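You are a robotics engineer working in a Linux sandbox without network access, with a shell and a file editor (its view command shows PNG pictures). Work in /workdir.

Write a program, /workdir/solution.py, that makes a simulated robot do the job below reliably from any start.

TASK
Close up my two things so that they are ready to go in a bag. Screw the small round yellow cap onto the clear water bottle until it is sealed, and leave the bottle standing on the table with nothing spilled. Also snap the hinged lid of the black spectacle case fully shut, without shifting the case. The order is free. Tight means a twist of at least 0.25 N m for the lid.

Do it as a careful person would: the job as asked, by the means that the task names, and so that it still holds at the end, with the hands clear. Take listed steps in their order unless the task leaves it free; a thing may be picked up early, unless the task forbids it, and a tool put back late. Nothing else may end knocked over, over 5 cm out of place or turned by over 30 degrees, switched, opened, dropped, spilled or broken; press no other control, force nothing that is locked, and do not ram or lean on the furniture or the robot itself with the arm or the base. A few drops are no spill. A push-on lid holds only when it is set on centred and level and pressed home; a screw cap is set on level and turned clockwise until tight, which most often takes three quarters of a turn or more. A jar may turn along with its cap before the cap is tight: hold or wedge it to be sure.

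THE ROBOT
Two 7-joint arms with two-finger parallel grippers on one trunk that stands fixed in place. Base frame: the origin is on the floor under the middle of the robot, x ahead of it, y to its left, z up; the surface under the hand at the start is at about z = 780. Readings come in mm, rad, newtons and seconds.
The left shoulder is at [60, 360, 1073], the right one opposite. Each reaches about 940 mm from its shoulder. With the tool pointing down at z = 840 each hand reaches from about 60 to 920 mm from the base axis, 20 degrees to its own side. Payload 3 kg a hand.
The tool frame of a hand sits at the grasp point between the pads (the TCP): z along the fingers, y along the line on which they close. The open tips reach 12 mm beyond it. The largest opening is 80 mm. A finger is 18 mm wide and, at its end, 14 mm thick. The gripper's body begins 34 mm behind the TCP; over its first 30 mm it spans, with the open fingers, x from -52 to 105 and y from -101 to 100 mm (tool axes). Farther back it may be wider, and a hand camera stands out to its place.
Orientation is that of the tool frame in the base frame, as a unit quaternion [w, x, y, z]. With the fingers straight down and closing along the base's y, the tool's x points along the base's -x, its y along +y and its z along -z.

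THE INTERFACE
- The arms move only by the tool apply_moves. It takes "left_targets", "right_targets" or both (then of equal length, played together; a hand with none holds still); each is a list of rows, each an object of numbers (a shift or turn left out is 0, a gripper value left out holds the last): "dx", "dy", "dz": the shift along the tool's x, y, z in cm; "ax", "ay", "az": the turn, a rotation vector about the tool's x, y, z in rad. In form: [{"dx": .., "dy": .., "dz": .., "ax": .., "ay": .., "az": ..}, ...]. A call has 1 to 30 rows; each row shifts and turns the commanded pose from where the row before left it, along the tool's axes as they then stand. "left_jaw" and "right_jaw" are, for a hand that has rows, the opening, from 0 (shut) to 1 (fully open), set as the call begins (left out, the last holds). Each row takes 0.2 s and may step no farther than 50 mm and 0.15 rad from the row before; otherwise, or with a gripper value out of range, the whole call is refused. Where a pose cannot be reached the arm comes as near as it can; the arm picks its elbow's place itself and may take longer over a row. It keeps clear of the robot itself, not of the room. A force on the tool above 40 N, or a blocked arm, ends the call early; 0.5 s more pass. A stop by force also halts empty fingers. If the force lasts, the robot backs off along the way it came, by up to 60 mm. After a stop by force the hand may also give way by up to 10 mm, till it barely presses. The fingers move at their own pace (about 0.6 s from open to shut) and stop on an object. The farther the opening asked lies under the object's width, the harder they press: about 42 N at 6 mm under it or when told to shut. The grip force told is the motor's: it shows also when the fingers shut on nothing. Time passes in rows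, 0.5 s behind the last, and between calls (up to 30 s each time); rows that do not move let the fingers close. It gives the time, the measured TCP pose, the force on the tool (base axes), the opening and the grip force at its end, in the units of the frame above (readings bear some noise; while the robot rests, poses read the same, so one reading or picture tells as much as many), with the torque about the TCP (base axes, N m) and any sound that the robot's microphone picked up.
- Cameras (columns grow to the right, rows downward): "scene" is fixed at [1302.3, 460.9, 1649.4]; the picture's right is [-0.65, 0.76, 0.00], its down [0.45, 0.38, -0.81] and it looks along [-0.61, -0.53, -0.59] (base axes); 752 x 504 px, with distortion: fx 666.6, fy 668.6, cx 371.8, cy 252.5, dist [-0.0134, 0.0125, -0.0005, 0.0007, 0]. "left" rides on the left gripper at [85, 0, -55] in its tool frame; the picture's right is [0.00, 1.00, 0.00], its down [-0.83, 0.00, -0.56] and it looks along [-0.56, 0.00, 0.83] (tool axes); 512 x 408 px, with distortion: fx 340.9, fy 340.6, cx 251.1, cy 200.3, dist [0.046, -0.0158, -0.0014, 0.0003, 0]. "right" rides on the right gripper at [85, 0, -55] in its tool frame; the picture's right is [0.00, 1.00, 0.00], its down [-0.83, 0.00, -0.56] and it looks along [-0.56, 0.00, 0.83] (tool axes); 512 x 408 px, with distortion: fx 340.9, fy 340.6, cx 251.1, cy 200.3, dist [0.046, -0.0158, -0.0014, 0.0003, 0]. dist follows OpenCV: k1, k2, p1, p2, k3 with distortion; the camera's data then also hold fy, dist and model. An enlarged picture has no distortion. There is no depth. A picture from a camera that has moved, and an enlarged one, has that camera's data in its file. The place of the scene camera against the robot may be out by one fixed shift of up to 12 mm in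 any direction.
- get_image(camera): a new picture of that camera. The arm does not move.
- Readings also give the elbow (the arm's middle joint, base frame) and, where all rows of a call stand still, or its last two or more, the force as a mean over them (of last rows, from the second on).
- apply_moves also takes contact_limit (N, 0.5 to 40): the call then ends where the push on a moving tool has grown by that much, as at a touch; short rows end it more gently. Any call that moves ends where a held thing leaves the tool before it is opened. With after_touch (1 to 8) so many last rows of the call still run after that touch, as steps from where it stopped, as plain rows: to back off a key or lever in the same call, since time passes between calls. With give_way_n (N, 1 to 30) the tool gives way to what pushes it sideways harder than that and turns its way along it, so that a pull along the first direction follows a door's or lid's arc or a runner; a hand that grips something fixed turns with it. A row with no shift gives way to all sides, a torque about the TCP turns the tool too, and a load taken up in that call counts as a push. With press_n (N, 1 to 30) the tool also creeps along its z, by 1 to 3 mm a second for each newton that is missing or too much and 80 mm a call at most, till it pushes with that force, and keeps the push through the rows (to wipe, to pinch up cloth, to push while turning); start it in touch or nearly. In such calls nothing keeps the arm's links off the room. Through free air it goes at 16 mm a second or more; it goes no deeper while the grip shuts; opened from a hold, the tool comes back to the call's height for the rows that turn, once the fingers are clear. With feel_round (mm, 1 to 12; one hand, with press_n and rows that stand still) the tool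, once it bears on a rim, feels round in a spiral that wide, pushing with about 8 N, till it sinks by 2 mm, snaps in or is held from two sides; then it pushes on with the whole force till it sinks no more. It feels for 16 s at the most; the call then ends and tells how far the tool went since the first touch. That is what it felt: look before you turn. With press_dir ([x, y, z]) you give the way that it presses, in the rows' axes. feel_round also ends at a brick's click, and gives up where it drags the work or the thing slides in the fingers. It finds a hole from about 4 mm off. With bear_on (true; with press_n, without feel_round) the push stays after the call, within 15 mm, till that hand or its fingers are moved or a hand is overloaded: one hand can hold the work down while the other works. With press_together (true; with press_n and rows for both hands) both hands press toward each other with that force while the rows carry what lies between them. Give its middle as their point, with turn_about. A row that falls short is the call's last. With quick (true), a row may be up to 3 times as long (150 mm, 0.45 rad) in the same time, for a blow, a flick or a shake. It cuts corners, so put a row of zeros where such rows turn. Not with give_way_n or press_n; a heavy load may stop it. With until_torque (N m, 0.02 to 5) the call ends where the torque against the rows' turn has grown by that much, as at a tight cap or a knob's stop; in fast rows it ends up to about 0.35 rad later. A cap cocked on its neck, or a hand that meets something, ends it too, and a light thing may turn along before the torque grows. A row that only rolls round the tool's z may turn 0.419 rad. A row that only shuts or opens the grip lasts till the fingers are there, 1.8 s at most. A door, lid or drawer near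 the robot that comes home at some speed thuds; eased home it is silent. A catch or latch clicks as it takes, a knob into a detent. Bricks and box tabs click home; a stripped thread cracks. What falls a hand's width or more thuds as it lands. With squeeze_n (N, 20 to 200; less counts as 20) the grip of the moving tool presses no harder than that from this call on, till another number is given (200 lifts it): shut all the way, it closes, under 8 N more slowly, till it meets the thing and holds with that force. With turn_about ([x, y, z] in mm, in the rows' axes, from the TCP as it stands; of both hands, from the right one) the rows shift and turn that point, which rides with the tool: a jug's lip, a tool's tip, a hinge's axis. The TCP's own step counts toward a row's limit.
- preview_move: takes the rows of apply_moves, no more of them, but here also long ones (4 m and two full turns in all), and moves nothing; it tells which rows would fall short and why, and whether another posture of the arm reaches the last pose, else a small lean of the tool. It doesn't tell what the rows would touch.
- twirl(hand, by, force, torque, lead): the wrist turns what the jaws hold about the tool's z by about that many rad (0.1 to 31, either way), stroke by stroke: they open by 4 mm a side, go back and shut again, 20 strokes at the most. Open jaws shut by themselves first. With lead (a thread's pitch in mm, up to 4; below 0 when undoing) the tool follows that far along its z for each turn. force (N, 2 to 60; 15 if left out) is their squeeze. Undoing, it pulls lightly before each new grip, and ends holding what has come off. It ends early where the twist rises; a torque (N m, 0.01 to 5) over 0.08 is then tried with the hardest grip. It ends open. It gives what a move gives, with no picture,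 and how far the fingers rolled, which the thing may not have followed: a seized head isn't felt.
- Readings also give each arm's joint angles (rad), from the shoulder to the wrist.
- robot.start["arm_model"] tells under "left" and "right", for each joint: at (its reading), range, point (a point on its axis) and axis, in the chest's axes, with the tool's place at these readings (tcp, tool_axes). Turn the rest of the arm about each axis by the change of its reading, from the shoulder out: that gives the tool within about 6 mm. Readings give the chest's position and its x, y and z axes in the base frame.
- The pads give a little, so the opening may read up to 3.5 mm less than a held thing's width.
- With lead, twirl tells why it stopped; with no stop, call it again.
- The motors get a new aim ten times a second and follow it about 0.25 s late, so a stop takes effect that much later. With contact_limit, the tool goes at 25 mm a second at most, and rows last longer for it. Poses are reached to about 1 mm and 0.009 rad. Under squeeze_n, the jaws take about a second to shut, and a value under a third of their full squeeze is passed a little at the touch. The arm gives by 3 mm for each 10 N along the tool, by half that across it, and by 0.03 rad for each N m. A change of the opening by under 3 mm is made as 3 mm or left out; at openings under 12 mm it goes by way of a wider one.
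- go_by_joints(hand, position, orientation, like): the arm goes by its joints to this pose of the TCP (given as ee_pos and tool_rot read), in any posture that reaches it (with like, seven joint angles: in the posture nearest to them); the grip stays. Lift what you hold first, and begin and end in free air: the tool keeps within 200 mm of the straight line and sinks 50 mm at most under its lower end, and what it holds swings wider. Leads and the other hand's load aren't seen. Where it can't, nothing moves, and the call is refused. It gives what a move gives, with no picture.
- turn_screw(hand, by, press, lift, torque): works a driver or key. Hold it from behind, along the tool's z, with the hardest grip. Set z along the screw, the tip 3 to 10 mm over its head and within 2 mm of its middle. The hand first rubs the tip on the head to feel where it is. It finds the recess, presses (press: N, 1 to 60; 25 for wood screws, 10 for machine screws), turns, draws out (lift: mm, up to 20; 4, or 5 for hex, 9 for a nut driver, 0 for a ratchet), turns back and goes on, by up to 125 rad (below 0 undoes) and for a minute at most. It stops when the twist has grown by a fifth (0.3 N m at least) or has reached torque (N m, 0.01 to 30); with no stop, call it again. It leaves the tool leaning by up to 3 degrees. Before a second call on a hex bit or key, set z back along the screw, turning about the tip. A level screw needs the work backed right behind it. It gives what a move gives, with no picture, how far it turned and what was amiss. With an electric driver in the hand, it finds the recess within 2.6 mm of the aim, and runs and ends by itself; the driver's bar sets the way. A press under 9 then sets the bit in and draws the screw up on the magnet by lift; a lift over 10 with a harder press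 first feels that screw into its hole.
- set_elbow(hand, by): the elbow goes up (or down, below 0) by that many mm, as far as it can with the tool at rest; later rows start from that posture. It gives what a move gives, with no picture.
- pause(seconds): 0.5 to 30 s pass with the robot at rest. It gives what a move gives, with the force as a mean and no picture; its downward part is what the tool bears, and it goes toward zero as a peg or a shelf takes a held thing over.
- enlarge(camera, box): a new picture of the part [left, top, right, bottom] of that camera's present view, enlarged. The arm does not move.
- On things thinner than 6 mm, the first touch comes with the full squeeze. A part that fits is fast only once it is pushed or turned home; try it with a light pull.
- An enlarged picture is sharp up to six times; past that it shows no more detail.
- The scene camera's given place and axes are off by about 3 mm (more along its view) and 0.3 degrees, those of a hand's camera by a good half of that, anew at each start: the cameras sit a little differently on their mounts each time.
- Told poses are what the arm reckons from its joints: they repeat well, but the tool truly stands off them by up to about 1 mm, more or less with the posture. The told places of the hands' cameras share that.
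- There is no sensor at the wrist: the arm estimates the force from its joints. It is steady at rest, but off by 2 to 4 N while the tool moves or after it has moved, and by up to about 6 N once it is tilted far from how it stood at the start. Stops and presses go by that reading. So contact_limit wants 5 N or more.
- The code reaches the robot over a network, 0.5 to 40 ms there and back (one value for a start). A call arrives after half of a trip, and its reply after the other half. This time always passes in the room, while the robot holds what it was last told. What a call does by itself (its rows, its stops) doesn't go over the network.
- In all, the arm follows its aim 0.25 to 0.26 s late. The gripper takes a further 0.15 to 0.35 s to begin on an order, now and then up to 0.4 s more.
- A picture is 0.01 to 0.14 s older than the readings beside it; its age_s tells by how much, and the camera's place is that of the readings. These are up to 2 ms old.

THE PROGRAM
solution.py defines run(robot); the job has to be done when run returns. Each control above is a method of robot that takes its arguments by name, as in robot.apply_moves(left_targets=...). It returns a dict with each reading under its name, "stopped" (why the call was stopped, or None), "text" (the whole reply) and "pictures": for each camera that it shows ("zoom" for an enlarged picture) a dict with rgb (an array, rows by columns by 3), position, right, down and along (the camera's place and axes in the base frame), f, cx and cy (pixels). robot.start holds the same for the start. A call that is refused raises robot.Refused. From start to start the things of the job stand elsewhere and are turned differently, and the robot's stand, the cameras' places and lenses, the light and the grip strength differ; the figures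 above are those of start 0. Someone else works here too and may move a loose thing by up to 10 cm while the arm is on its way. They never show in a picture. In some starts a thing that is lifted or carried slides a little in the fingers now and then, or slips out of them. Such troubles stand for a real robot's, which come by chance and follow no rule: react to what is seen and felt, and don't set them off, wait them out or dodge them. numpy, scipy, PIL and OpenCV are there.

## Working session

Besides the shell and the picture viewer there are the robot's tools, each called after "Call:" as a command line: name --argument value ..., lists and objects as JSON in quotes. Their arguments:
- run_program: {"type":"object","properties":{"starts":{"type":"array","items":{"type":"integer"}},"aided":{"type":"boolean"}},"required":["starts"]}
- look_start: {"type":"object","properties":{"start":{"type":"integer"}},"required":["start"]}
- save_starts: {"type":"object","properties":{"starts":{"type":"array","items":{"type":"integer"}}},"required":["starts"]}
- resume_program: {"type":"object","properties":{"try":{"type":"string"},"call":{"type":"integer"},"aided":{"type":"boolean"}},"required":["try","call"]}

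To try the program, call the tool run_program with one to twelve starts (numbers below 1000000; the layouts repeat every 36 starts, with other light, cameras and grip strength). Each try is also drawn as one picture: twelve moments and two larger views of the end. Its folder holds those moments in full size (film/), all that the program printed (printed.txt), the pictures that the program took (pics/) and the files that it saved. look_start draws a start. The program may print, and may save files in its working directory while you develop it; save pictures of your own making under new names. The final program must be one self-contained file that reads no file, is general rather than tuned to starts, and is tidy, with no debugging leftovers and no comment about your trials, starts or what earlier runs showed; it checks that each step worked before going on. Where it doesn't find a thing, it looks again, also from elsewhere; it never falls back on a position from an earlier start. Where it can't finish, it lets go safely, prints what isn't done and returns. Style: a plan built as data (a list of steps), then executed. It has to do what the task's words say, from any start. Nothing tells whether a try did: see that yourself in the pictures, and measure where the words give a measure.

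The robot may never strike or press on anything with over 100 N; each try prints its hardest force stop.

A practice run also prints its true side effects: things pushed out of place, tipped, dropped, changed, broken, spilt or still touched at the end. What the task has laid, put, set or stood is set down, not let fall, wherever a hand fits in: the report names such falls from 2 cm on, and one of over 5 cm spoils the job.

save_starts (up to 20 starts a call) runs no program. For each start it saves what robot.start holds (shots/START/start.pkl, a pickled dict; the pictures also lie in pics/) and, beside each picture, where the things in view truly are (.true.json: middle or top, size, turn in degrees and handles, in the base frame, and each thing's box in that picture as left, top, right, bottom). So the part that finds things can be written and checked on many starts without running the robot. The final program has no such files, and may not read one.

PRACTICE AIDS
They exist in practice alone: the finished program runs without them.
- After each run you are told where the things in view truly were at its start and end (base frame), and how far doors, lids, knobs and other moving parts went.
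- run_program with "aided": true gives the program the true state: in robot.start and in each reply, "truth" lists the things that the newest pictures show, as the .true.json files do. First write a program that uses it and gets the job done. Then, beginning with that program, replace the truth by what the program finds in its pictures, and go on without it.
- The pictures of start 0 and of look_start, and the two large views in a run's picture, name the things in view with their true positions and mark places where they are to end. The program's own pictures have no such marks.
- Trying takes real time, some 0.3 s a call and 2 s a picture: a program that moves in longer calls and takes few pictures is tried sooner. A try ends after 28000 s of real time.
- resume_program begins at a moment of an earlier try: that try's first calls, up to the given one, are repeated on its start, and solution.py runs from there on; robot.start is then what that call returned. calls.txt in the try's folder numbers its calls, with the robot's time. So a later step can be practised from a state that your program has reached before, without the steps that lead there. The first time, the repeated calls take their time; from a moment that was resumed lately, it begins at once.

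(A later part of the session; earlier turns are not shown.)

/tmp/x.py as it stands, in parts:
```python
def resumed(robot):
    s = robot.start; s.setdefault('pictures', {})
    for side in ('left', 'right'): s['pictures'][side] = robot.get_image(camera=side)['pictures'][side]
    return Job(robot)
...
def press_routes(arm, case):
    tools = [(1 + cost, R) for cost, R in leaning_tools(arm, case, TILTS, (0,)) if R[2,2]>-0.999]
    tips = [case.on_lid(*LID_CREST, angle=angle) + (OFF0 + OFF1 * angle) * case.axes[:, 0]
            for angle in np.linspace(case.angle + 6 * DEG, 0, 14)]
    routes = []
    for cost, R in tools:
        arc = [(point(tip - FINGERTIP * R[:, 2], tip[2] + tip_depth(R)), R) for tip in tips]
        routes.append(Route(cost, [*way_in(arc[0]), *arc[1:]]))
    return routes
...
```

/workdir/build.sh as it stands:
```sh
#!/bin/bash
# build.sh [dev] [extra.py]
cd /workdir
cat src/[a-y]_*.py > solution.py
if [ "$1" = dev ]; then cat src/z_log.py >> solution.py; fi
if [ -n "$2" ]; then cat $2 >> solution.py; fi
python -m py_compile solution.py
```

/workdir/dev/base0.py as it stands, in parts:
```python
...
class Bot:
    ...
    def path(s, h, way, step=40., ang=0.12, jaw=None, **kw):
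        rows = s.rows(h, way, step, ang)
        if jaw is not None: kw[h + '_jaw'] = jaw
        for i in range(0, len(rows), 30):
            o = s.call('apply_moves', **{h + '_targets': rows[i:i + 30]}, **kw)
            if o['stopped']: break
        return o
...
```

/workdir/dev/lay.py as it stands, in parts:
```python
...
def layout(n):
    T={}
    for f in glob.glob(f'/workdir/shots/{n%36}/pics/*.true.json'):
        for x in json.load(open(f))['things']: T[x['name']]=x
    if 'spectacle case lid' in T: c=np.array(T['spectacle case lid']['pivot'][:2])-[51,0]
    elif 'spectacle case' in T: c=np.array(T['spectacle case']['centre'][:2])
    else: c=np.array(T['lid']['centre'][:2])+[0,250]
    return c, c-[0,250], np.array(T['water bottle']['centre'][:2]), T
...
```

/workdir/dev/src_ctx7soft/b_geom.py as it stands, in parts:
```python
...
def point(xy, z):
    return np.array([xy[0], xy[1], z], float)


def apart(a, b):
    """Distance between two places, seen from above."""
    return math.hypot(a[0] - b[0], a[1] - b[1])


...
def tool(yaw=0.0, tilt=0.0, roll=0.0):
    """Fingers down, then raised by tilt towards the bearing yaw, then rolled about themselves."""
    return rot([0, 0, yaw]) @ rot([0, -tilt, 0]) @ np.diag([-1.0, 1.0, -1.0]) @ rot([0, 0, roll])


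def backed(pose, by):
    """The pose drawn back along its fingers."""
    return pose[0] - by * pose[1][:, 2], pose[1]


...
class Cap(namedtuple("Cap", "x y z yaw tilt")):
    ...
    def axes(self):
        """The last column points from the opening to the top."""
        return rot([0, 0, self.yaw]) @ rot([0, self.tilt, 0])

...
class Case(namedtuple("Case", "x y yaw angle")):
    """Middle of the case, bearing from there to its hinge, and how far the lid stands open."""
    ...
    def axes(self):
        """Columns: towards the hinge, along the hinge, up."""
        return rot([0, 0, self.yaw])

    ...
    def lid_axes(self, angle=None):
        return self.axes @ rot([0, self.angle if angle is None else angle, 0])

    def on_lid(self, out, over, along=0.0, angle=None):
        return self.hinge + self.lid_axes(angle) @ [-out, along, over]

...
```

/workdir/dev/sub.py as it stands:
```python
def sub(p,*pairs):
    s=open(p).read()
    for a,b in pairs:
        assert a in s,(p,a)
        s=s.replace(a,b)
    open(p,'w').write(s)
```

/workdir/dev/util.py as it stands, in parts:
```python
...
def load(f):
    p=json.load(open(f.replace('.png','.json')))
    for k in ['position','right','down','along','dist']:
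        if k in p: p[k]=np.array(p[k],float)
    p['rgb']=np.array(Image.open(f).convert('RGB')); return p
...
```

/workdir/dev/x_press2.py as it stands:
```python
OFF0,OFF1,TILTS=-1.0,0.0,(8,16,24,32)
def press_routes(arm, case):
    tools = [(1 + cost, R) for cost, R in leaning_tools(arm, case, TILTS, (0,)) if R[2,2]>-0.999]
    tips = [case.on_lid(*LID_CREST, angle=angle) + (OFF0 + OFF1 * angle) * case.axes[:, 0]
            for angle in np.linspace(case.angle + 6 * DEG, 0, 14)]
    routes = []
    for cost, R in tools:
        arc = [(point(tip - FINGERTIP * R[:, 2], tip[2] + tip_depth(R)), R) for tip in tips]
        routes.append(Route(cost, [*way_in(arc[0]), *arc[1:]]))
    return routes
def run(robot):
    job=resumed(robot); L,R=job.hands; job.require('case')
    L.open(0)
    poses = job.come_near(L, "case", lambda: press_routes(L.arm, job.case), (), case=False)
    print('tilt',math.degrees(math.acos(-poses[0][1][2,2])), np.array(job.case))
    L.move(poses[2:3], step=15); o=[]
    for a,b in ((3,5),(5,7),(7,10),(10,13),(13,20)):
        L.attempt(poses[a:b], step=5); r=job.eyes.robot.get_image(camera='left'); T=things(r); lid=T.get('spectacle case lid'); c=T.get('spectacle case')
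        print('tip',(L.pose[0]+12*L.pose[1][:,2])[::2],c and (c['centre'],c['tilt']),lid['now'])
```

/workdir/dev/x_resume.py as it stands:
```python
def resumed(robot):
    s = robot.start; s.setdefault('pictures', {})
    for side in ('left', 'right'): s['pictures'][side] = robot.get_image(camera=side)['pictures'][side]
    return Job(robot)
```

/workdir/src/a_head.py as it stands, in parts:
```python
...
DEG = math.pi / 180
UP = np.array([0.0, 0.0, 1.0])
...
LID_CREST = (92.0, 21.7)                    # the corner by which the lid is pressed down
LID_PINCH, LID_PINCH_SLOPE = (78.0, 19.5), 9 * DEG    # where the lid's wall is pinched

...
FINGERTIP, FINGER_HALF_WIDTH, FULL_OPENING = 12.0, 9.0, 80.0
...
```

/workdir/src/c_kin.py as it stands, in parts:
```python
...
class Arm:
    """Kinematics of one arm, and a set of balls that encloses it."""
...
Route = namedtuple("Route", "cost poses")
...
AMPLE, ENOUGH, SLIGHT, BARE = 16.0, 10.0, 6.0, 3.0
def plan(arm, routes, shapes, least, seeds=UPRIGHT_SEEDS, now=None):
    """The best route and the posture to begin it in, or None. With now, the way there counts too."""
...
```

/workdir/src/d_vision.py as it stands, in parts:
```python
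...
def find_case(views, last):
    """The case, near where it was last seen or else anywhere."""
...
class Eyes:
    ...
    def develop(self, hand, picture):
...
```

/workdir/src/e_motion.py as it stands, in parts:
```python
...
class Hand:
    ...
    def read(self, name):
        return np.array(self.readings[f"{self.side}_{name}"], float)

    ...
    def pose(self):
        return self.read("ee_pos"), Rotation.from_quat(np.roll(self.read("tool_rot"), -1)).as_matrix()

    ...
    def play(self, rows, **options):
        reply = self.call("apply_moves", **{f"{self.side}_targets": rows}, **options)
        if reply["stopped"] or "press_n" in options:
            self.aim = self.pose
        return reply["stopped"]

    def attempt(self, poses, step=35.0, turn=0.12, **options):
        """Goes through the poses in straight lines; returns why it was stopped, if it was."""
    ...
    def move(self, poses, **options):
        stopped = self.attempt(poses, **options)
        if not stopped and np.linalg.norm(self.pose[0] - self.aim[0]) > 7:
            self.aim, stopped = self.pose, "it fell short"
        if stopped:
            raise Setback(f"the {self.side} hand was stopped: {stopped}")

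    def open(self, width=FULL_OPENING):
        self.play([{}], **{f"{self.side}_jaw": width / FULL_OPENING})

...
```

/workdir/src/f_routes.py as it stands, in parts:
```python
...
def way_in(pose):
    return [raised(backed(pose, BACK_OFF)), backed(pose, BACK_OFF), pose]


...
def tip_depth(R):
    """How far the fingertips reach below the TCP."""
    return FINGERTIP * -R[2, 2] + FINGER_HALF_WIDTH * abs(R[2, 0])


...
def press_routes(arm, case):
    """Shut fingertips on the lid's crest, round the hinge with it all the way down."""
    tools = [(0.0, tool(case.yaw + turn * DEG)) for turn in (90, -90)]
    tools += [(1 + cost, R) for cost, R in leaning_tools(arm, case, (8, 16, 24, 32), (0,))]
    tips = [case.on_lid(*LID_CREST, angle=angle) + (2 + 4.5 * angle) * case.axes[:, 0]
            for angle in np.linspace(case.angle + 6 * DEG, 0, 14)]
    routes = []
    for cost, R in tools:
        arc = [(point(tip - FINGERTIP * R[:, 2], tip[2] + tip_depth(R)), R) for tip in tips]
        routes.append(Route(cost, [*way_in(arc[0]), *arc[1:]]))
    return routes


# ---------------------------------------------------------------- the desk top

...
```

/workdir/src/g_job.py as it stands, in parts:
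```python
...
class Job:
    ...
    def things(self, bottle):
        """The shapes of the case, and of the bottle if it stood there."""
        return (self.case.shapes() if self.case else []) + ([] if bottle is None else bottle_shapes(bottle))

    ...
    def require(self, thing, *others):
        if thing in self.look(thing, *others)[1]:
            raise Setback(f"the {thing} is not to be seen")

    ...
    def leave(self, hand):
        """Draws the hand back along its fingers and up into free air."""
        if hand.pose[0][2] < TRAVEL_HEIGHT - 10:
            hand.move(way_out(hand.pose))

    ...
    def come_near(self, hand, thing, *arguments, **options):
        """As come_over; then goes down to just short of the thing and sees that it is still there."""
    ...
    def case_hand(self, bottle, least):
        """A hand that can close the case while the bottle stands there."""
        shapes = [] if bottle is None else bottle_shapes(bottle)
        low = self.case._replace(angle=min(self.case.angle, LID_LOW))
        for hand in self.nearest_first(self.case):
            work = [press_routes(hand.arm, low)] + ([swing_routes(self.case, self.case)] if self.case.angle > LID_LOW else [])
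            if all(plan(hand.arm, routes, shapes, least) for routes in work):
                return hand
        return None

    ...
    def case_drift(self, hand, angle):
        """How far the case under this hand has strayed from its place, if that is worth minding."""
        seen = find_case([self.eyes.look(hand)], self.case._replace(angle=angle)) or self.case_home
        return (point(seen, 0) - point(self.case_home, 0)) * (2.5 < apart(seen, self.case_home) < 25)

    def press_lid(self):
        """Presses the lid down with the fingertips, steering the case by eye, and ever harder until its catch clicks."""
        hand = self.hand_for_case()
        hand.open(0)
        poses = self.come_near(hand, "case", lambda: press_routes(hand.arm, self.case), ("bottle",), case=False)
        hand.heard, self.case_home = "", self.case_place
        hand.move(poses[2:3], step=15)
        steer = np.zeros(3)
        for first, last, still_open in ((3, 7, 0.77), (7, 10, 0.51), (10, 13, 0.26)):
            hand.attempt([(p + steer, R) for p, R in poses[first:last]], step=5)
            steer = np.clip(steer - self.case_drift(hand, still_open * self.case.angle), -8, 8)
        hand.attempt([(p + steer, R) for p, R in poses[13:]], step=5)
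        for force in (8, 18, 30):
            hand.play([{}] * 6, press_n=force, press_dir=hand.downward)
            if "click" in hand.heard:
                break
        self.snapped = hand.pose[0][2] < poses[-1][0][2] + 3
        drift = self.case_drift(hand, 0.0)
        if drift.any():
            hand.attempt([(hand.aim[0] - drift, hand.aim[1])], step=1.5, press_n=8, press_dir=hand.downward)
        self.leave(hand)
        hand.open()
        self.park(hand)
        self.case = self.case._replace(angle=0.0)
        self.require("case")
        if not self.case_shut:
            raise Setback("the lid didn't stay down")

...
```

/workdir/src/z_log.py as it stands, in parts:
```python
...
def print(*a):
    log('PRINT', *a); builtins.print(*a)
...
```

Call:
resume_program --try "052_start1015" --call 54 --aided true

```text
start 1015: the program ran to its end; ended at 75 s after 22 calls; force stops 0; side effects: none; picture: runs/053_start1015/film.png
truly, at the start (base frame, mm): water bottle middle [790.0, 130.0, 886.0], turned -178.0 degrees; spectacle case lid middle [865.0, 261.0, 848.0], turned to 100.0 degrees (shut 0.0, open 100.0)
truly, at the end (base frame, mm): water bottle middle [697.0, 75.0, 886.0], turned -178.0 degrees; spectacle case lid middle [795.0, 261.0, 817.0], turned to -0.0 degrees (shut 0.0, open 100.0); spectacle case middle [795.0, 261.0, 790.0], turned -90.0 degrees; left table drawer middle [848.0, 345.0, 657.0], slid to 0.0 (shut 0.0, open 330.0); lid middle [790.0, 11.0, 786.0], turned -90.0 degrees; poetry book cover middle [1030.0, 266.0, 811.0], turned to -0.0 degrees (shut 0.0, open 180.0); book middle [1030.0, 262.0, 795.0], turned -90.0 degrees; dust cloth middle [1057.0, 522.0, 781.0], its own corners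 [[900.0, 669.0, 781.0], [909.0, 387.0, 783.0], [1196.0, 386.0, 781.0], [1188.0, 669.0, 781.0]], 100% lying open; book label middle [1182.0, 250.0, 780.0], turned -90.0 degrees
truly, parts that move: spectacle case lid turns from 0 (shut) to 100 (open) degrees: 100 at the start, -0 to 100 on the way, -0 at the end; poetry book cover turns from 0 (shut) to 180 (open) degrees: -0 at the start, -0 to -0 on the way, -0 at the end; left table drawer slides from 0 (shut) to 330 (open) mm: 0 at the start, 0 to 0 on the way, 0 at the end; middle table drawer slides from 0 (shut) to 330 (open) mm: 0 at the start, 0 to 0 on the way, 0 at the end
tilt 8.000000000000027 [790.4 260.   -0.    1. ]
tip [800.4 887.5] ([789.0, 261.0, 790.0], 0) 51.1
tip [787.4 879.8] ([790.0, 261.0, 790.0], 0) 42.1
tip [769.6 864.4] ([791.0, 261.0, 790.0], 0) 28.3
tip [756.8 845.4] ([793.0, 261.0, 790.0], 0) 14.5
tip [749.  823.5] ([795.0, 261.0, 790.0], 0) -0.0
```

```bash
cd /workdir && sed -i 's/^OFF0,OFF1,TILTS=.*/OFF0,OFF1,TILTS=-4.5,5.0,(24,)/' dev/x_press2.py && cat dev/x_resume.py dev/x_press2.py > /tmp/x.py && ./build.sh dev /tmp/x.py
```

```text
(no output)
```

Call:
resume_program --try "052_start1015" --call 54 --aided true

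```text
start 1015: the program ran to its end; ended at 74 s after 22 calls; force stops 0; side effects: none; picture: runs/054_start1015/film.png
truly, at the start (base frame, mm): water bottle middle [790.0, 130.0, 886.0], turned -178.0 degrees; spectacle case lid middle [865.0, 261.0, 848.0], turned to 100.0 degrees (shut 0.0, open 100.0)
truly, at the end (base frame, mm): water bottle middle [697.0, 75.0, 886.0], turned -178.0 degrees; spectacle case lid middle [797.0, 261.0, 822.0], turned to 5.8 degrees (shut 0.0, open 100.0); spectacle case middle [796.0, 261.0, 790.0], turned -90.0 degrees; left table drawer middle [848.0, 345.0, 657.0], slid to 0.0 (shut 0.0, open 330.0); lid middle [790.0, 11.0, 786.0], turned -90.0 degrees; poetry book cover middle [1030.0, 266.0, 811.0], turned to -0.0 degrees (shut 0.0, open 180.0); book middle [1030.0, 262.0, 795.0], turned -90.0 degrees; dust cloth middle [1057.0, 522.0, 781.0], its own corners [[900.0, 669.0, 781.0], [909.0, 387.0, 783.0], [1196.0, 386.0, 781.0], [1188.0, 669.0, 781.0]], 100% lying open; book label middle [1182.0, 250.0, 780.0], turned -90.0 degrees
truly, parts that move: spectacle case lid turns from 0 (shut) to 100 (open) degrees: 100 at the start, 5.8 to 100 on the way, 5.8 at the end; poetry book cover turns from 0 (shut) to 180 (open) degrees: -0 at the start, -0 to -0 on the way, -0 at the end; left table drawer slides from 0 (shut) to 330 (open) mm: 0 at the start, 0 to 0 on the way, 0 at the end
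tilt 23.999999999999975 [789.2 259.9  -0.    1. ]
tip [803.4 891.3] ([789.0, 261.0, 790.0], 0) 54.2
tip [788.3 884.2] ([789.0, 261.0, 790.0], 0) 48.3
tip [768.9 868.1] ([791.0, 261.0, 790.0], 0) 32.9
tip [754.6 848.2] ([794.0, 261.0, 790.0], 0) 18.6
tip [744.9 825. ] ([796.0, 261.0, 790.0], 0) 5.8
```

```bash
cd /workdir && sed -i 's/^OFF0,OFF1,TILTS=.*/OFF0,OFF1,TILTS=-2,4.5,(24,)/; s/arc = \[(point(tip - FINGERTIP \* R\[:, 2\], tip\[2\] + tip_depth(R)), R) for tip in tips\]/arc = [backed((tip, R), FINGERTIP) for tip in tips]/' dev/x_press2.py && grep -n "arc =" dev/x_press2.py && cat dev/x_resume.py dev/x_press2.py > /tmp/x.py && ./build.sh dev /tmp/x.py
```

```text
8:        arc = [backed((tip, R), FINGERTIP) for tip in tips]
```

Call:
resume_program --try "052_start1015" --call 54 --aided true

```text
start 1015: the program ran to its end; ended at 75 s after 22 calls; force stops 0; side effects: spectacle case lid is still touched; picture: runs/055_start1015/film.png
truly, at the start (base frame, mm): water bottle middle [790.0, 130.0, 886.0], turned -178.0 degrees; spectacle case lid middle [865.0, 261.0, 848.0], turned to 100.0 degrees (shut 0.0, open 100.0)
truly, at the end (base frame, mm): water bottle middle [697.0, 75.0, 886.0], turned -178.0 degrees; spectacle case lid middle [776.0, 259.0, 817.0], turned to -0.0 degrees (shut 0.0, open 100.0); spectacle case middle [776.0, 259.0, 790.0], turned -92.0 degrees; left table drawer middle [848.0, 345.0, 657.0], slid to 0.0 (shut 0.0, open 330.0); lid middle [790.0, 11.0, 786.0], turned -90.0 degrees; poetry book cover middle [1030.0, 266.0, 811.0], turned to -0.0 degrees (shut 0.0, open 180.0); book middle [1030.0, 262.0, 795.0], turned -90.0 degrees; dust cloth middle [1057.0, 522.0, 781.0], its own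 corners [[900.0, 669.0, 781.0], [909.0, 387.0, 783.0], [1196.0, 386.0, 781.0], [1188.0, 669.0, 781.0]], 100% lying open; book label middle [1182.0, 250.0, 780.0], turned -90.0 degrees
truly, parts that move: spectacle case lid turns from 0 (shut) to 100 (open) degrees: 100 at the start, -0 to 100 on the way, -0 at the end; poetry book cover turns from 0 (shut) to 180 (open) degrees: -0 at the start, -0 to -0 on the way, -0 at the end; left table drawer slides from 0 (shut) to 330 (open) mm: 0 at the start, 0 to 0 on the way, 0 at the end
tilt 23.99999999999999 [789.1 260.2  -0.    1. ]
tip [804.2 887.6] ([786.0, 261.0, 790.0], 0) 49.5
tip [788.9 880.2] ([783.0, 260.0, 790.0], 0) 40.9
tip [770.2 864.7] ([779.0, 260.0, 790.0], 0) 27.1
tip [755.5 845.1] ([777.0, 260.0, 790.0], 0) 12.4
tip [747.  826.7] ([776.0, 259.0, 790.0], 0) -0.0
```

```bash
cd /workdir && python - <<'E'
import sys; sys.path.insert(0,'dev')
from sub import sub
sub('src/f_routes.py',
('''    tools = [(0.0, tool(case.yaw + turn * DEG)) for turn in (90, -90)]
    tools += [(1 + cost, R) for cost, R in leaning_tools(arm, case, (8, 16, 24, 32), (0,))]
    tips = [case.on_lid(*LID_CREST, angle=angle) + (2 + 4.5 * angle) * case.axes[:, 0]
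            for angle in np.linspace(case.angle + 6 * DEG, 0, 14)]
    routes = []
    for cost, R in tools:
        arc''','''    tools = [(0.0, tool(case.yaw + turn * DEG), 2.0) for turn in (90, -90)]
    tools += [(1 + cost, R, -4.0) for cost, R in leaning_tools(arm, case, (8, 16, 24, 32), (0,))]
    routes = []
    for cost, R, behind in tools:                       # the crest is to meet the flat of a fingertip, not its edge
        tips = [case.on_lid(*LID_CREST, angle=angle) + (behind + 4.5 * angle) * case.axes[:, 0]
                for angle in np.linspace(case.angle + 6 * DEG, 0, 14)]
        arc'''))
sub('src/g_job.py',
('''self.snapped = hand.pose[0][2] < poses[-1][0][2] + 3''','''self.snapped = "click" in hand.heard or hand.pose[0][2] < poses[-1][0][2] + 3'''))
E
cat > /tmp/x2.py <<'E'
_lt=leaning_tools
def leaning_tools(arm,place,tilts,turns): return [(c,R) for c,R in _lt(arm,place,(24,),turns) if R[2,2]>-.999]
_pr=press_routes
def press_routes(arm,case): return _pr(arm,case)[2:]
def run(robot):
    job=resumed(robot); job.require('case','bottle'); job.case_home=job.case; job.press_lid()
E
cat dev/x_resume.py /tmp/x2.py > /tmp/x.py && ./build.sh dev /tmp/x.py
```

```text
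(no output)
```

Call:
resume_program --try "052_start1015" --call 54 --aided true

```text
start 1015: the program ran to its end; ended at 82 s after 29 calls; force stops 0; side effects: none; picture: runs/056_start1015/film.png
truly, at the start (base frame, mm): water bottle middle [790.0, 130.0, 886.0], turned -178.0 degrees; spectacle case lid middle [865.0, 261.0, 848.0], turned to 100.0 degrees (shut 0.0, open 100.0)
truly, at the end (base frame, mm): water bottle middle [697.0, 75.0, 886.0], turned -178.0 degrees; spectacle case lid middle [799.0, 260.0, 817.0], turned to -0.0 degrees (shut 0.0, open 100.0)
truly, parts that move: spectacle case lid turns from 0 (shut) to 100 (open) degrees: 100 at the start, -0 to 100 on the way, -0 at the end; poetry book cover turns from 0 (shut) to 180 (open) degrees: -0 at the start, -0 to -0 on the way, -0 at the end; left table drawer slides from 0 (shut) to 330 (open) mm: 0 at the start, 0 to 0 on the way, 0 at the end
```

```bash
cd /workdir && grep "drift\|truth l\|heard" runs/056_start1015/log.txt | sed 's/.*case \[\[/case [[/; s/.*heard/heard/' | cut -c1-200
```

```text
     truth l B [[697.0, 75.0, 886.0], -178.0, 0] L [[824.0, 261.0, 852.0], 55.5]
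case [[789.0, 261.0, 790.0], -90.0, 0] L [[824.0, 261.0, 852.0], 55.5]
case [[789.0, 261.0, 790.0], -90.0, 0] L [[824.0, 261.0, 852.0], 55.5]
case [[789.0, 260.0, 790.0], -90.0, 0] L [[819.0, 260.0, 850.0], 50.0]
     drift [ 0. -0.]
case [[791.0, 261.0, 790.0], -90.0, 0] L [[810.0, 261.0, 844.0], 36.1]
     drift [ 0. -0.]
case [[793.0, 261.0, 790.0], -90.0, 0] L [[802.0, 261.0, 834.0], 21.4]
     drift [ 3.6 -0.6]
heard: click
case [[799.0, 260.0, 790.0], -90.0, 0] L [[799.0, 260.0, 817.0], -0.0]
     drift [ 9.  -1.1]
     truth l B [[697.0, 75.0, 886.0], -178.0, 0] L [[799.0, 260.0, 817.0], -0.0]
```

```bash
cd /workdir && cat dev/jlib.py; cat > /tmp/p.py <<'E'
exec(open('/workdir/dev/jlib.py').read())
for n in range(36):
    c,cap,b,T=layout(n); s=pickle.load(open(f'/workdir/shots/{n}/start.pkl','rb'))
    case=Case(c[0],c[1],0,56*DEG); arms=sorted([Arm(h,s) for h in ('left','right')],key=lambda a:apart(a.shoulder,case))
    p=plan(arms[0],press_routes(arms[0],case),[],SLIGHT); R=p.route.poses[0][1]
    print(n,c[:2],'tilt %.0f'%math.degrees(math.acos(min(1,-R[2,2]))),'closing %.0f'%(math.degrees(math.atan2(R[1,1],R[0,1]))%180),'cost %.1f'%p.cost,end=' | ')
    if n%3==2: print()
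E
OMP_NUM_THREADS=1 python /tmp/p.py
```

```text
exec(open('/workdir/dev/vlib.py').read())
for f in ['e_motion','f_routes','g_job']: exec(open(f'/workdir/src/{f}.py').read())
class Fake:
    def __init__(s,n): s.start=pickle.load(open(f'/workdir/shots/{n}/start.pkl','rb'))
def fakejob(n):
    j=Job(Fake(n)); c,cap,b,T=layout(n)
    j.case=Case(c[0],c[1],0,100*DEG); j.cap=Cap.lying(*cap[:2]); j.bottle=b
    for h in j.hands: h.readings[h.side+'_joint angles']=[0.23, -0.57, -0.02, 2.08, 0.04, 1.46, -0.3]
    g=j.desk.grid; j.desk.bare[:]=(g[...,0]>max(c[0]-150,480))&~((g[...,0]>c[0]+135)&(g[...,1]<-200))
    j.desk.covered=~j.desk.bare; j.desk.free(b,32)
    return j
0 [690.  44.] tilt 0 closing 0 cost 0.0 | 1 [791. 200.] tilt 8 closing 78 cost 1.8 | 2 [690. 283.] tilt 0 closing 0 cost 0.0 | 
3 [556. 100.] tilt 0 closing 0 cost 0.0 | 4 [740.  34.] tilt 8 closing 64 cost 1.9 | 5 [690. 299.] tilt 0 closing 0 cost 0.0 | 
6 [729. 200.] tilt 0 closing 0 cost 0.0 | 7 [790. 261.] tilt 8 closing 82 cost 1.8 | 8 [740. 258.] tilt 0 closing 0 cost 0.0 | 
9 [690. 266.] tilt 0 closing 0 cost 0.0 | 10 [740. 102.] tilt 0 closing 0 cost 1.4 | 11 [705. 200.] tilt 0 closing 0 cost 0.0 | 
12 [740.   7.] tilt 16 closing 63 cost 2.4 | 13 [782. 200.] tilt 8 closing 77 cost 1.8 | 14 [690. 151.] tilt 0 closing 0 cost 0.0 | 
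15 [690. 100.] tilt 0 closing 0 cost 0.0 | 16 [690. 223.] tilt 0 closing 0 cost 0.0 | 17 [790. 220.] tilt 8 closing 79 cost 1.8 | 
18 [740. 187.] tilt 0 closing 0 cost 0.0 | 19 [690.  87.] tilt 0 closing 0 cost 0.0 | 20 [690. 314.] tilt 0 closing 0 cost 0.0 | 
21 [740. 245.] tilt 0 closing 0 cost 0.0 | 22 [690. 247.] tilt 0 closing 0 cost 0.0 | 23 [740.  19.] tilt 8 closing 63 cost 2.0 | 
24 [690. 352.] tilt 0 closing 0 cost 0.0 | 25 [690. 306.] tilt 0 closing 0 cost 0.0 | 26 [653. 150.] tilt 0 closing 0 cost 0.0 | 
27 [706. 200.] tilt 0 closing 0 cost 0.0 | 28 [778. 150.] tilt 8 closing 74 cost 1.9 | 29 [540. 135.] tilt 0 closing 0 cost 0.0 | 
30 [599. 200.] tilt 0 closing 0 cost 0.0 | 31 [740. 185.] tilt 0 closing 0 cost 0.0 | 32 [690.  31.] tilt 0 closing 0 cost 0.0 | 
33 [690. 224.] tilt 0 closing 0 cost 0.0 | 34 [740. 251.] tilt 0 closing 0 cost 0.0 | 35 [740. 260.] tilt 0 closing 0 cost 0.0 | 
```

```bash
cd /workdir && python - <<'E'
import sys; sys.path.insert(0,'dev')
from sub import sub
sub('src/g_job.py',
('''        drift = self.case_drift(hand, 0.0)
        if drift.any():
            hand.attempt([(hand.aim[0] - drift, hand.aim[1])], step=1.5, press_n=8, press_dir=hand.downward)
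        self.leave(hand)
''','''        self.slide_case_home(hand)
        self.leave(hand)
'''),
('''    def press_lid(self):
''','''    def slide_case_home(self, hand):
        """If the shut case has strayed, draws it back by a fingertip on the flat of its lid."""
        drift, (p, R) = self.case_drift(hand, 0.0), hand.aim
        if drift.any():
            tip = self.case_home.on_lid(*LID_FLAT, angle=0.0) + drift
            on = point(tip - FINGERTIP * R[:, 2], tip[2] + tip_depth(R))
            hand.move([(p + 12 * UP, R), (on + 12 * UP, R), (on + UP, R)], step=10)
            hand.play([{}] * 4, press_n=8, press_dir=hand.downward)
            hand.attempt([(hand.aim[0] - drift, R)], step=1.5, press_n=8, press_dir=hand.downward)

    def press_lid(self):
'''))
sub('src/a_head.py',('''LID_PINCH, LID''','''LID_FLAT = (62.0, 21.7)                     # a place on its flat top
LID_PINCH, LID'''))
E
sed -i 's/(24,)/(16,)/' /tmp/x2.py; cat dev/x_resume.py /tmp/x2.py > /tmp/x.py && ./build.sh dev /tmp/x.py
```

```text
(no output)
```

Call:
resume_program --try "052_start1015" --call 54 --aided true

```text
start 1015: the program crashed; ended at 80 s after 26 calls; force stops 0; side effects: none; picture: runs/057_start1015/film.png
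truly, at the start (base frame, mm): water bottle middle [790.0, 130.0, 886.0], turned -178.0 degrees; spectacle case lid middle [865.0, 261.0, 848.0], turned to 100.0 degrees (shut 0.0, open 100.0)
truly, at the end (base frame, mm): water bottle middle [697.0, 75.0, 886.0], turned -178.0 degrees; spectacle case lid middle [797.0, 258.0, 836.0], turned to 23.6 degrees (shut 0.0, open 100.0); spectacle case middle [787.0, 258.0, 790.0], turned -94.0 degrees; lid middle [790.0, 11.0, 786.0], turned -90.0 degrees; poetry book cover middle [1030.0, 266.0, 811.0], turned to -0.0 degrees (shut 0.0, open 180.0); book middle [1030.0, 262.0, 795.0], turned -90.0 degrees; left table drawer middle [848.0, 345.0, 657.0], slid to 0.0 (shut 0.0, open 330.0)
truly, parts that move: spectacle case lid turns from 0 (shut) to 100 (open) degrees: 100 at the start, 23.6 to 100 on the way, 23.6 at the end; poetry book cover turns from 0 (shut) to 180 (open) degrees: -0 at the start, -0 to -0 on the way, -0 at the end; left table drawer slides from 0 (shut) to 330 (open) mm: 0 at the start, 0 to 0 on the way, 0 at the end
Traceback (most recent call last):
  File "solution.py", line 1836, in run
    job=resumed(robot); job.require('case','bottle'); job.case_home=job.case; job.press_lid()
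                                                                              ~~~~~~~~~~~~~^^
  File "solution.py", line 1509, in press_lid
    self.leave(hand)
    ~~~~~~~~~~^^^^^^
  File "solution.py", line 1255, in leave
    hand.move(way_out(hand.pose))
    ~~~~~~~~~^^^^^^^^^^^^^^^^^^^^
  File "solution.py", line 823, in move
    raise Setback(f"the {self.side} hand was stopped: {stopped}")
<run_path>.Setback: the left hand was stopped: it fell short
```

```bash
cd /workdir && grep "drift\|truth l\|heard" runs/057_start1015/log.txt | sed 's/.*case \[\[/case [[/; s/.*heard/heard/' | cut -c1-200
```

```text
     truth l B [[697.0, 75.0, 886.0], -178.0, 0] L [[824.0, 261.0, 852.0], 55.5]
case [[789.0, 261.0, 790.0], -90.0, 0] L [[824.0, 261.0, 852.0], 55.5]
case [[789.0, 261.0, 790.0], -90.0, 0] L [[824.0, 261.0, 852.0], 55.5]
case [[789.0, 261.0, 790.0], -90.0, 0] L [[819.0, 261.0, 850.0], 49.8]
     drift [-0. -0.]
case [[794.0, 261.0, 790.0], -90.0, 0] L [[810.0, 261.0, 842.0], 32.8]
     drift [ 4.1 -0.2]
case [[795.0, 261.0, 790.0], -90.0, 0] L [[807.0, 261.0, 838.0], 26.5]
     drift [5. 0.]
case [[798.0, 260.0, 800.0], -91.0, 14] L [[798.0, 260.0, 848.0], 25.0]
     drift [0. 0.]
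```

```bash
cd /workdir && grep -v truth runs/057_start1015/log.txt | cut -c1-260 | tail -22
```

```text
  LOOK ('case', 'bottle') missing [] case [789.3 260.7  -0.9  56. ] bottle [696.9  75.6] cap None cpu 1.6
    59.3 l apply_moves {'left_targets': 1, 'left_jaw': 0.0} tcp [ 450.   275.  1299.9] w 0.0 g 25.8 F [-0.2  0.3 -1.2] q [0.23, -0.57, -0.03, 2.08, 0.04, 1.46, -0.3] Tz -0.03 0.12
    61.7 l go_by_joints {} tcp [ 798.9  263.2 1067.1] w 0.0 g 25.5 F [-0.9 -0.1 -0.1] q [0.13, 0.48, 0.0, 1.5, 0.0, 0.89, -0.01] Tz 0.03 0.08
  LOOK ('case', 'bottle') missing [] case [789.5 260.4  -0.6  56. ] bottle [697.9  76.6] cap None cpu 0.2
    63.6 l apply_moves {'left_targets': 5} tcp [799.  262.1 961.2] w 0.0 g 25.6 F [-1.1  0.1 -0.3] q [0.13, 0.58, -0.0, 1.6, -0.01, 0.67, 0.01] Tz -0.06 0.04
  LOOK ('case',) missing [] case [790.6 259.4  -0.1  56.7] bottle [697.9  76.6] cap None cpu 0.1
    65.1 l apply_moves {'left_targets': 4} tcp [813.7 260.9 907.7] w 0.0 g 25.7 F [-0.4 -0.4  0.1] q [0.13, 0.71, -0.0, 1.54, -0.01, 0.61, 0.01] Tz 0.09 0.08
    67.2 l apply_moves {'left_targets': 8} tcp [783.9 260.9 895.2] w 0.0 g 25.5 F [-1.  -0.1  1.4] q [0.14, 0.64, -0.0, 1.7, -0.01, 0.52, 0.02] Tz 0.15 0.09
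     drift [-0. -0.]
    69.0 l apply_moves {'left_targets': 6} tcp [765.3 261.2 879.2] w 0.0 g 25.7 F [-0.7 -0.1 -0.8] q [0.14, 0.62, -0.0, 1.78, -0.01, 0.46, 0.02] Tz 0.06 0.09
     drift [ 4.1 -0.2]
    71.0 l apply_moves {'left_targets': 7} tcp [746.6 261.2 860.2] w 0.0 g 25.8 F [-1.6  0.7  0.4] q [0.15, 0.61, -0.0, 1.86, -0.02, 0.39, 0.03] Tz 0.18 0.07
     drift [5. 0.]
    73.1 l apply_moves {'left_targets': 7} tcp [733.6 261.6 837.5] w 0.0 g 26.4 F [-0.2  0.9 -1.3] q [0.15, 0.63, -0.01, 1.91, -0.02, 0.33, 0.03] Tz 0.14 0.05
    74.8 l apply_moves {'left_targets': 6, 'press_n': 8, 'press_dir': [0.27563735581699916, -1.951869674246949e-18, 0.9612616959383189]} tcp [733.9 261.8 817.1] w 0.0 g 25.4 F [-0.4  0.4 -0.1] q [0.15, 0.67, -0.01, 1.9, -0.02, 0.3, 0.03] Tz 0.09 0.06
    76.5 l apply_moves {'left_targets': 6, 'press_n': 18, 'press_dir': [0.27564594359127736, -0.004239106406772171, 0.9612498862203035]} tcp [735.1 261.7 810.2] w 0.0 g 25.5 F [-5.9  1.2 18. ] q [0.16, 0.69, -0.01, 1.89, -0.02, 0.27, 0.04] Tz 0.15 0.08
    78.2 l apply_moves {'left_targets': 6, 'press_n': 30, 'press_dir': [0.28895784939266067, -0.008821475661410595, 0.9573011766636055]} tcp [736.3 261.1 807.6] w 0.0 g 25.2 F [-8.1  1.9 29.2] q [0.16, 0.7, -0.02, 1.9, -0.02, 0.24, 0.04] Tz 0.23 0.01
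     drift [0. 0.]
    80.5 l apply_moves {'left_targets': 8} tcp [ 725.2  263.4 1050.2] w 0.0 g 25.8 F [-1.3  0.8 -2.1] q [0.15, 0.26, 0.0, 1.87, -0.01, 0.74, 0.02] Tz 0.1 -0.01
```

View /workdir/runs/057_start1015/film.png

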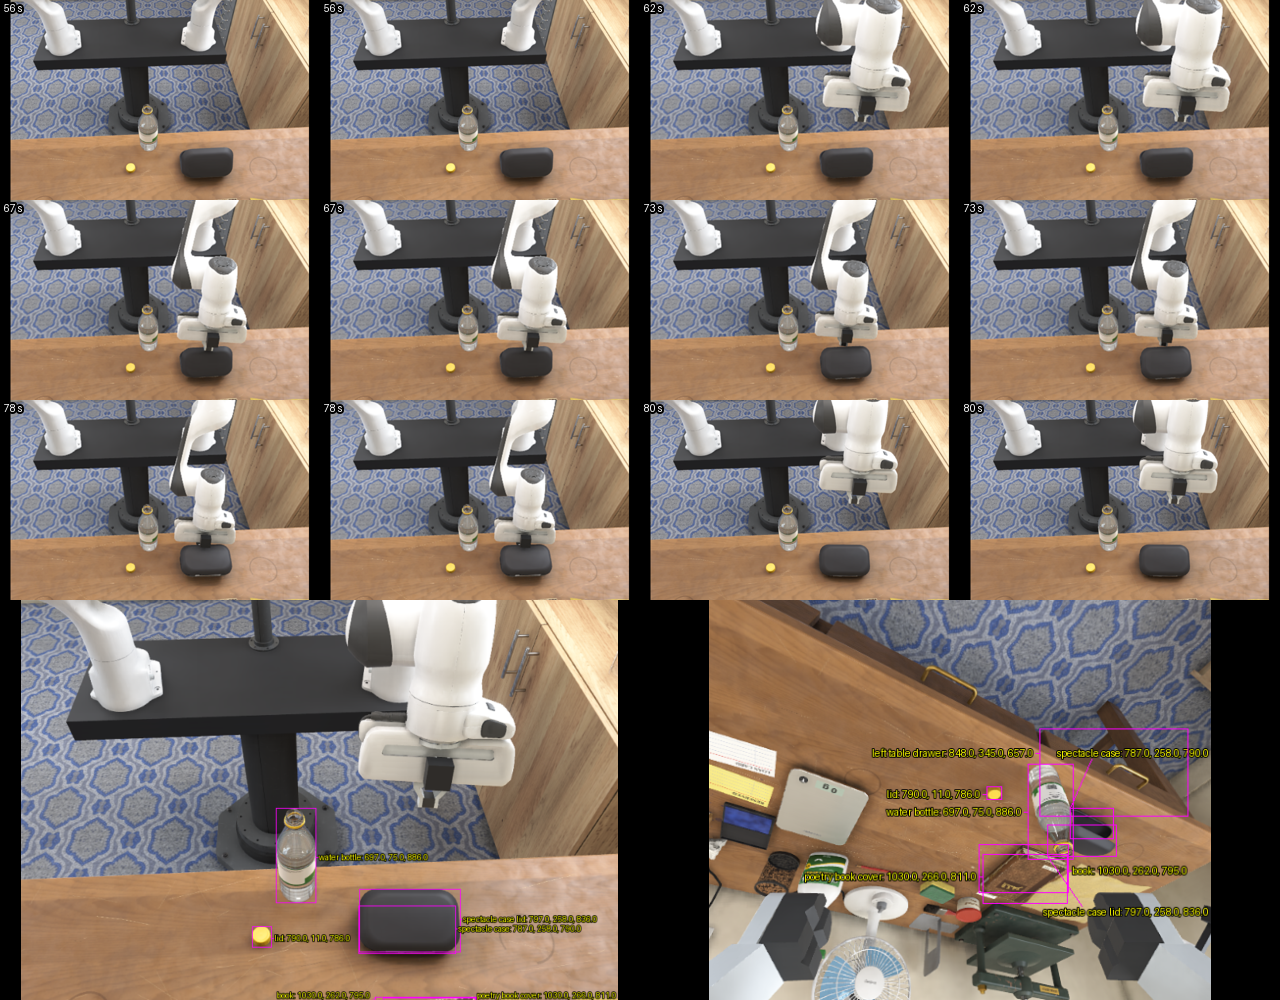

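```bash
cd /workdir && python - <<'E'
import sys,re; sys.path.insert(0,'dev')
from sub import sub
s=open('src/f_routes.py').read()
a=s.index('def press_routes'); b=s.index('# ---------------------------------------------------------------- the desk top')
s=s[:a]+'''def press_routes(case):
    """The flat of both shut fingertips onto the lid's crest, and round the hinge with it all the way down."""
    routes = []
    for tilt, roll in itertools.product((0, 8, 16, 24, 32), (0.5 * math.pi, -0.5 * math.pi)):
        R, ahead = tool(case.yaw, tilt * DEG, roll), case.lid_axes(-tilt * DEG)[:, 0]
        tips = [case.on_lid(*LID_CREST, angle=angle) + (4.5 * angle - 1) * ahead for angle in np.linspace(case.angle, 0, 13)]
        arc = [backed((tip, R), FINGERTIP) for tip in tips]
        routes.append(Route(tilt / 8, [*way_in(backed(arc[0], 4)), *arc]))
    return routes


'''+s[b:]
open('src/f_routes.py','w').write(s)
sub('src/g_job.py',('press_routes(hand.arm, low)','press_routes(low)'),('press_routes(hand.arm, self.case)','press_routes(self.case)'))
E
cat > /tmp/p.py <<'E'
exec(open('/workdir/dev/jlib.py').read())
for n in range(36):
    c,cap,b,T=layout(n); s=pickle.load(open(f'/workdir/shots/{n}/start.pkl','rb'))
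    case=Case(c[0],c[1],0,56*DEG); arms=sorted([Arm(h,s) for h in ('left','right')],key=lambda a:apart(a.shoulder,case))
    p=plan(arms[0],press_routes(case),[],SLIGHT); R=p.route.poses[0][1]
    print(n,'tilt %.0f'%math.degrees(math.acos(min(1,-R[2,2]))),'cost %.1f'%p.cost,end=' | ')
print(R, case.lid_axes(-.3)[:,0], tool(0,.3,math.pi/2))
E
OMP_NUM_THREADS=1 python /tmp/p.py
cat > dev/x_press2.py <<'E'
TILT=16
def run(robot):
    job=resumed(robot); L,R=job.hands; job.require('case')
    L.open(0)
    poses = job.come_near(L, "case", lambda: [r for r in press_routes(job.case) if r.cost==TILT/8], (), case=False)
    L.move(poses[2:3], step=15); o=[]
    for a,b in ((3,4),(4,7),(7,10),(10,13),(13,20)):
        L.attempt(poses[a:b], step=5); r=job.eyes.robot.get_image(camera='left'); T=things(r); lid=T.get('spectacle case lid'); c=T.get('spectacle case')
        if c:
            crest=Case(*c['centre'][:2],0,lid['now']*DEG).on_lid(*LID_CREST); tip=L.pose[0]+12*L.pose[1][:,2]
            print('crest-tip',(crest-tip)[::2],c['centre'][:2],c['tilt'],lid['now'],'seen',(lambda s:s and np.array(s)[:2])(find_case([job.eyes.develop(L,r['pictures']['left'])],job.case._replace(angle=lid['now']*DEG))))
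E
cat dev/x_resume.py dev/x_press2.py > /tmp/x.py && ./build.sh dev /tmp/x.py
```

```text
0 tilt 0 cost 0.0 | 1 tilt 8 cost 1.0 | 2 tilt 0 cost 0.0 | 3 tilt 0 cost 0.0 | 4 tilt 8 cost 1.0 | 5 tilt 0 cost 0.0 | 6 tilt 0 cost 0.0 | 7 tilt 8 cost 1.0 | 8 tilt 0 cost 0.0 | 9 tilt 0 cost 0.0 | 10 tilt 0 cost 0.4 | 11 tilt 0 cost 0.0 | 12 tilt 8 cost 1.5 | 13 tilt 8 cost 1.0 | 14 tilt 0 cost 0.0 | 15 tilt 0 cost 0.0 | 16 tilt 0 cost 0.0 | 17 tilt 8 cost 1.0 | 18 tilt 0 cost 0.0 | 19 tilt 0 cost 0.0 | 20 tilt 0 cost 0.0 | 21 tilt 0 cost 0.0 | 22 tilt 0 cost 0.0 | 23 tilt 8 cost 1.0 | 24 tilt 0 cost 0.0 | 25 tilt 0 cost 0.0 | 26 tilt 0 cost 0.0 | 27 tilt 0 cost 0.0 | 28 tilt 8 cost 1.0 | 29 tilt 0 cost 0.0 | 30 tilt 0 cost 0.0 | 31 tilt 0 cost 0.0 | 32 tilt 0 cost 0.0 | 33 tilt 0 cost 0.0 | 34 tilt 0 cost 0.0 | 35 tilt 0 cost 0.0 | [[-0.  1.  0.]
 [ 1.  0.  0.]
 [ 0.  0. -1.]] [1.  0.  0.3] [[-0.   1.   0.3]
 [ 1.   0.   0. ]
 [-0.   0.3 -1. ]]
```

Call:
resume_program --try "052_start1015" --call 54 --aided true

```text
start 1015: the program ran to its end; ended at 75 s after 22 calls; force stops 0; side effects: none; picture: runs/058_start1015/film.png
truly, at the start (base frame, mm): water bottle middle [790.0, 130.0, 886.0], turned -178.0 degrees; spectacle case lid middle [865.0, 261.0, 848.0], turned to 100.0 degrees (shut 0.0, open 100.0)
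truly, at the end (base frame, mm): water bottle middle [697.0, 75.0, 886.0], turned -178.0 degrees; spectacle case lid middle [795.0, 260.0, 817.0], turned to -0.0 degrees (shut 0.0, open 100.0); spectacle case middle [795.0, 260.0, 790.0], turned -90.0 degrees; left table drawer middle [848.0, 345.0, 657.0], slid to 0.0 (shut 0.0, open 330.0); lid middle [790.0, 11.0, 786.0], turned -90.0 degrees; poetry book cover middle [1030.0, 266.0, 811.0], turned to -0.0 degrees (shut 0.0, open 180.0); book middle [1030.0, 262.0, 795.0], turned -90.0 degrees; dust cloth middle [1057.0, 522.0, 781.0], its own corners [[900.0, 669.0, 781.0], [909.0, 387.0, 783.0], [1196.0, 386.0, 781.0], [1188.0, 669.0, 781.0]], 100% lying open; book label middle [1182.0, 250.0, 780.0], turned -90.0 degrees
truly, parts that move: spectacle case lid turns from 0 (shut) to 100 (open) degrees: 100 at the start, -0 to 100 on the way, -0 at the end; poetry book cover turns from 0 (shut) to 180 (open) degrees: -0 at the start, -0 to -0 on the way, -0 at the end; left table drawer slides from 0 (shut) to 330 (open) mm: 0 at the start, 0 to 0 on the way, 0 at the end
crest-tip [-6.3 -3.2] [790.0, 261.0] 0 55.4 seen None
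crest-tip [-4.5 -2.4] [791.0, 260.0] 0 41.2 seen None
crest-tip [-2.4 -1.8] [791.0, 260.0] 0 27.5 seen None
crest-tip [ 1.  -0.7] [793.0, 260.0] 0 13.8 seen None
crest-tip [ 4.4 -0.5] [795.0, 260.0] 0 -0.0 seen None
```

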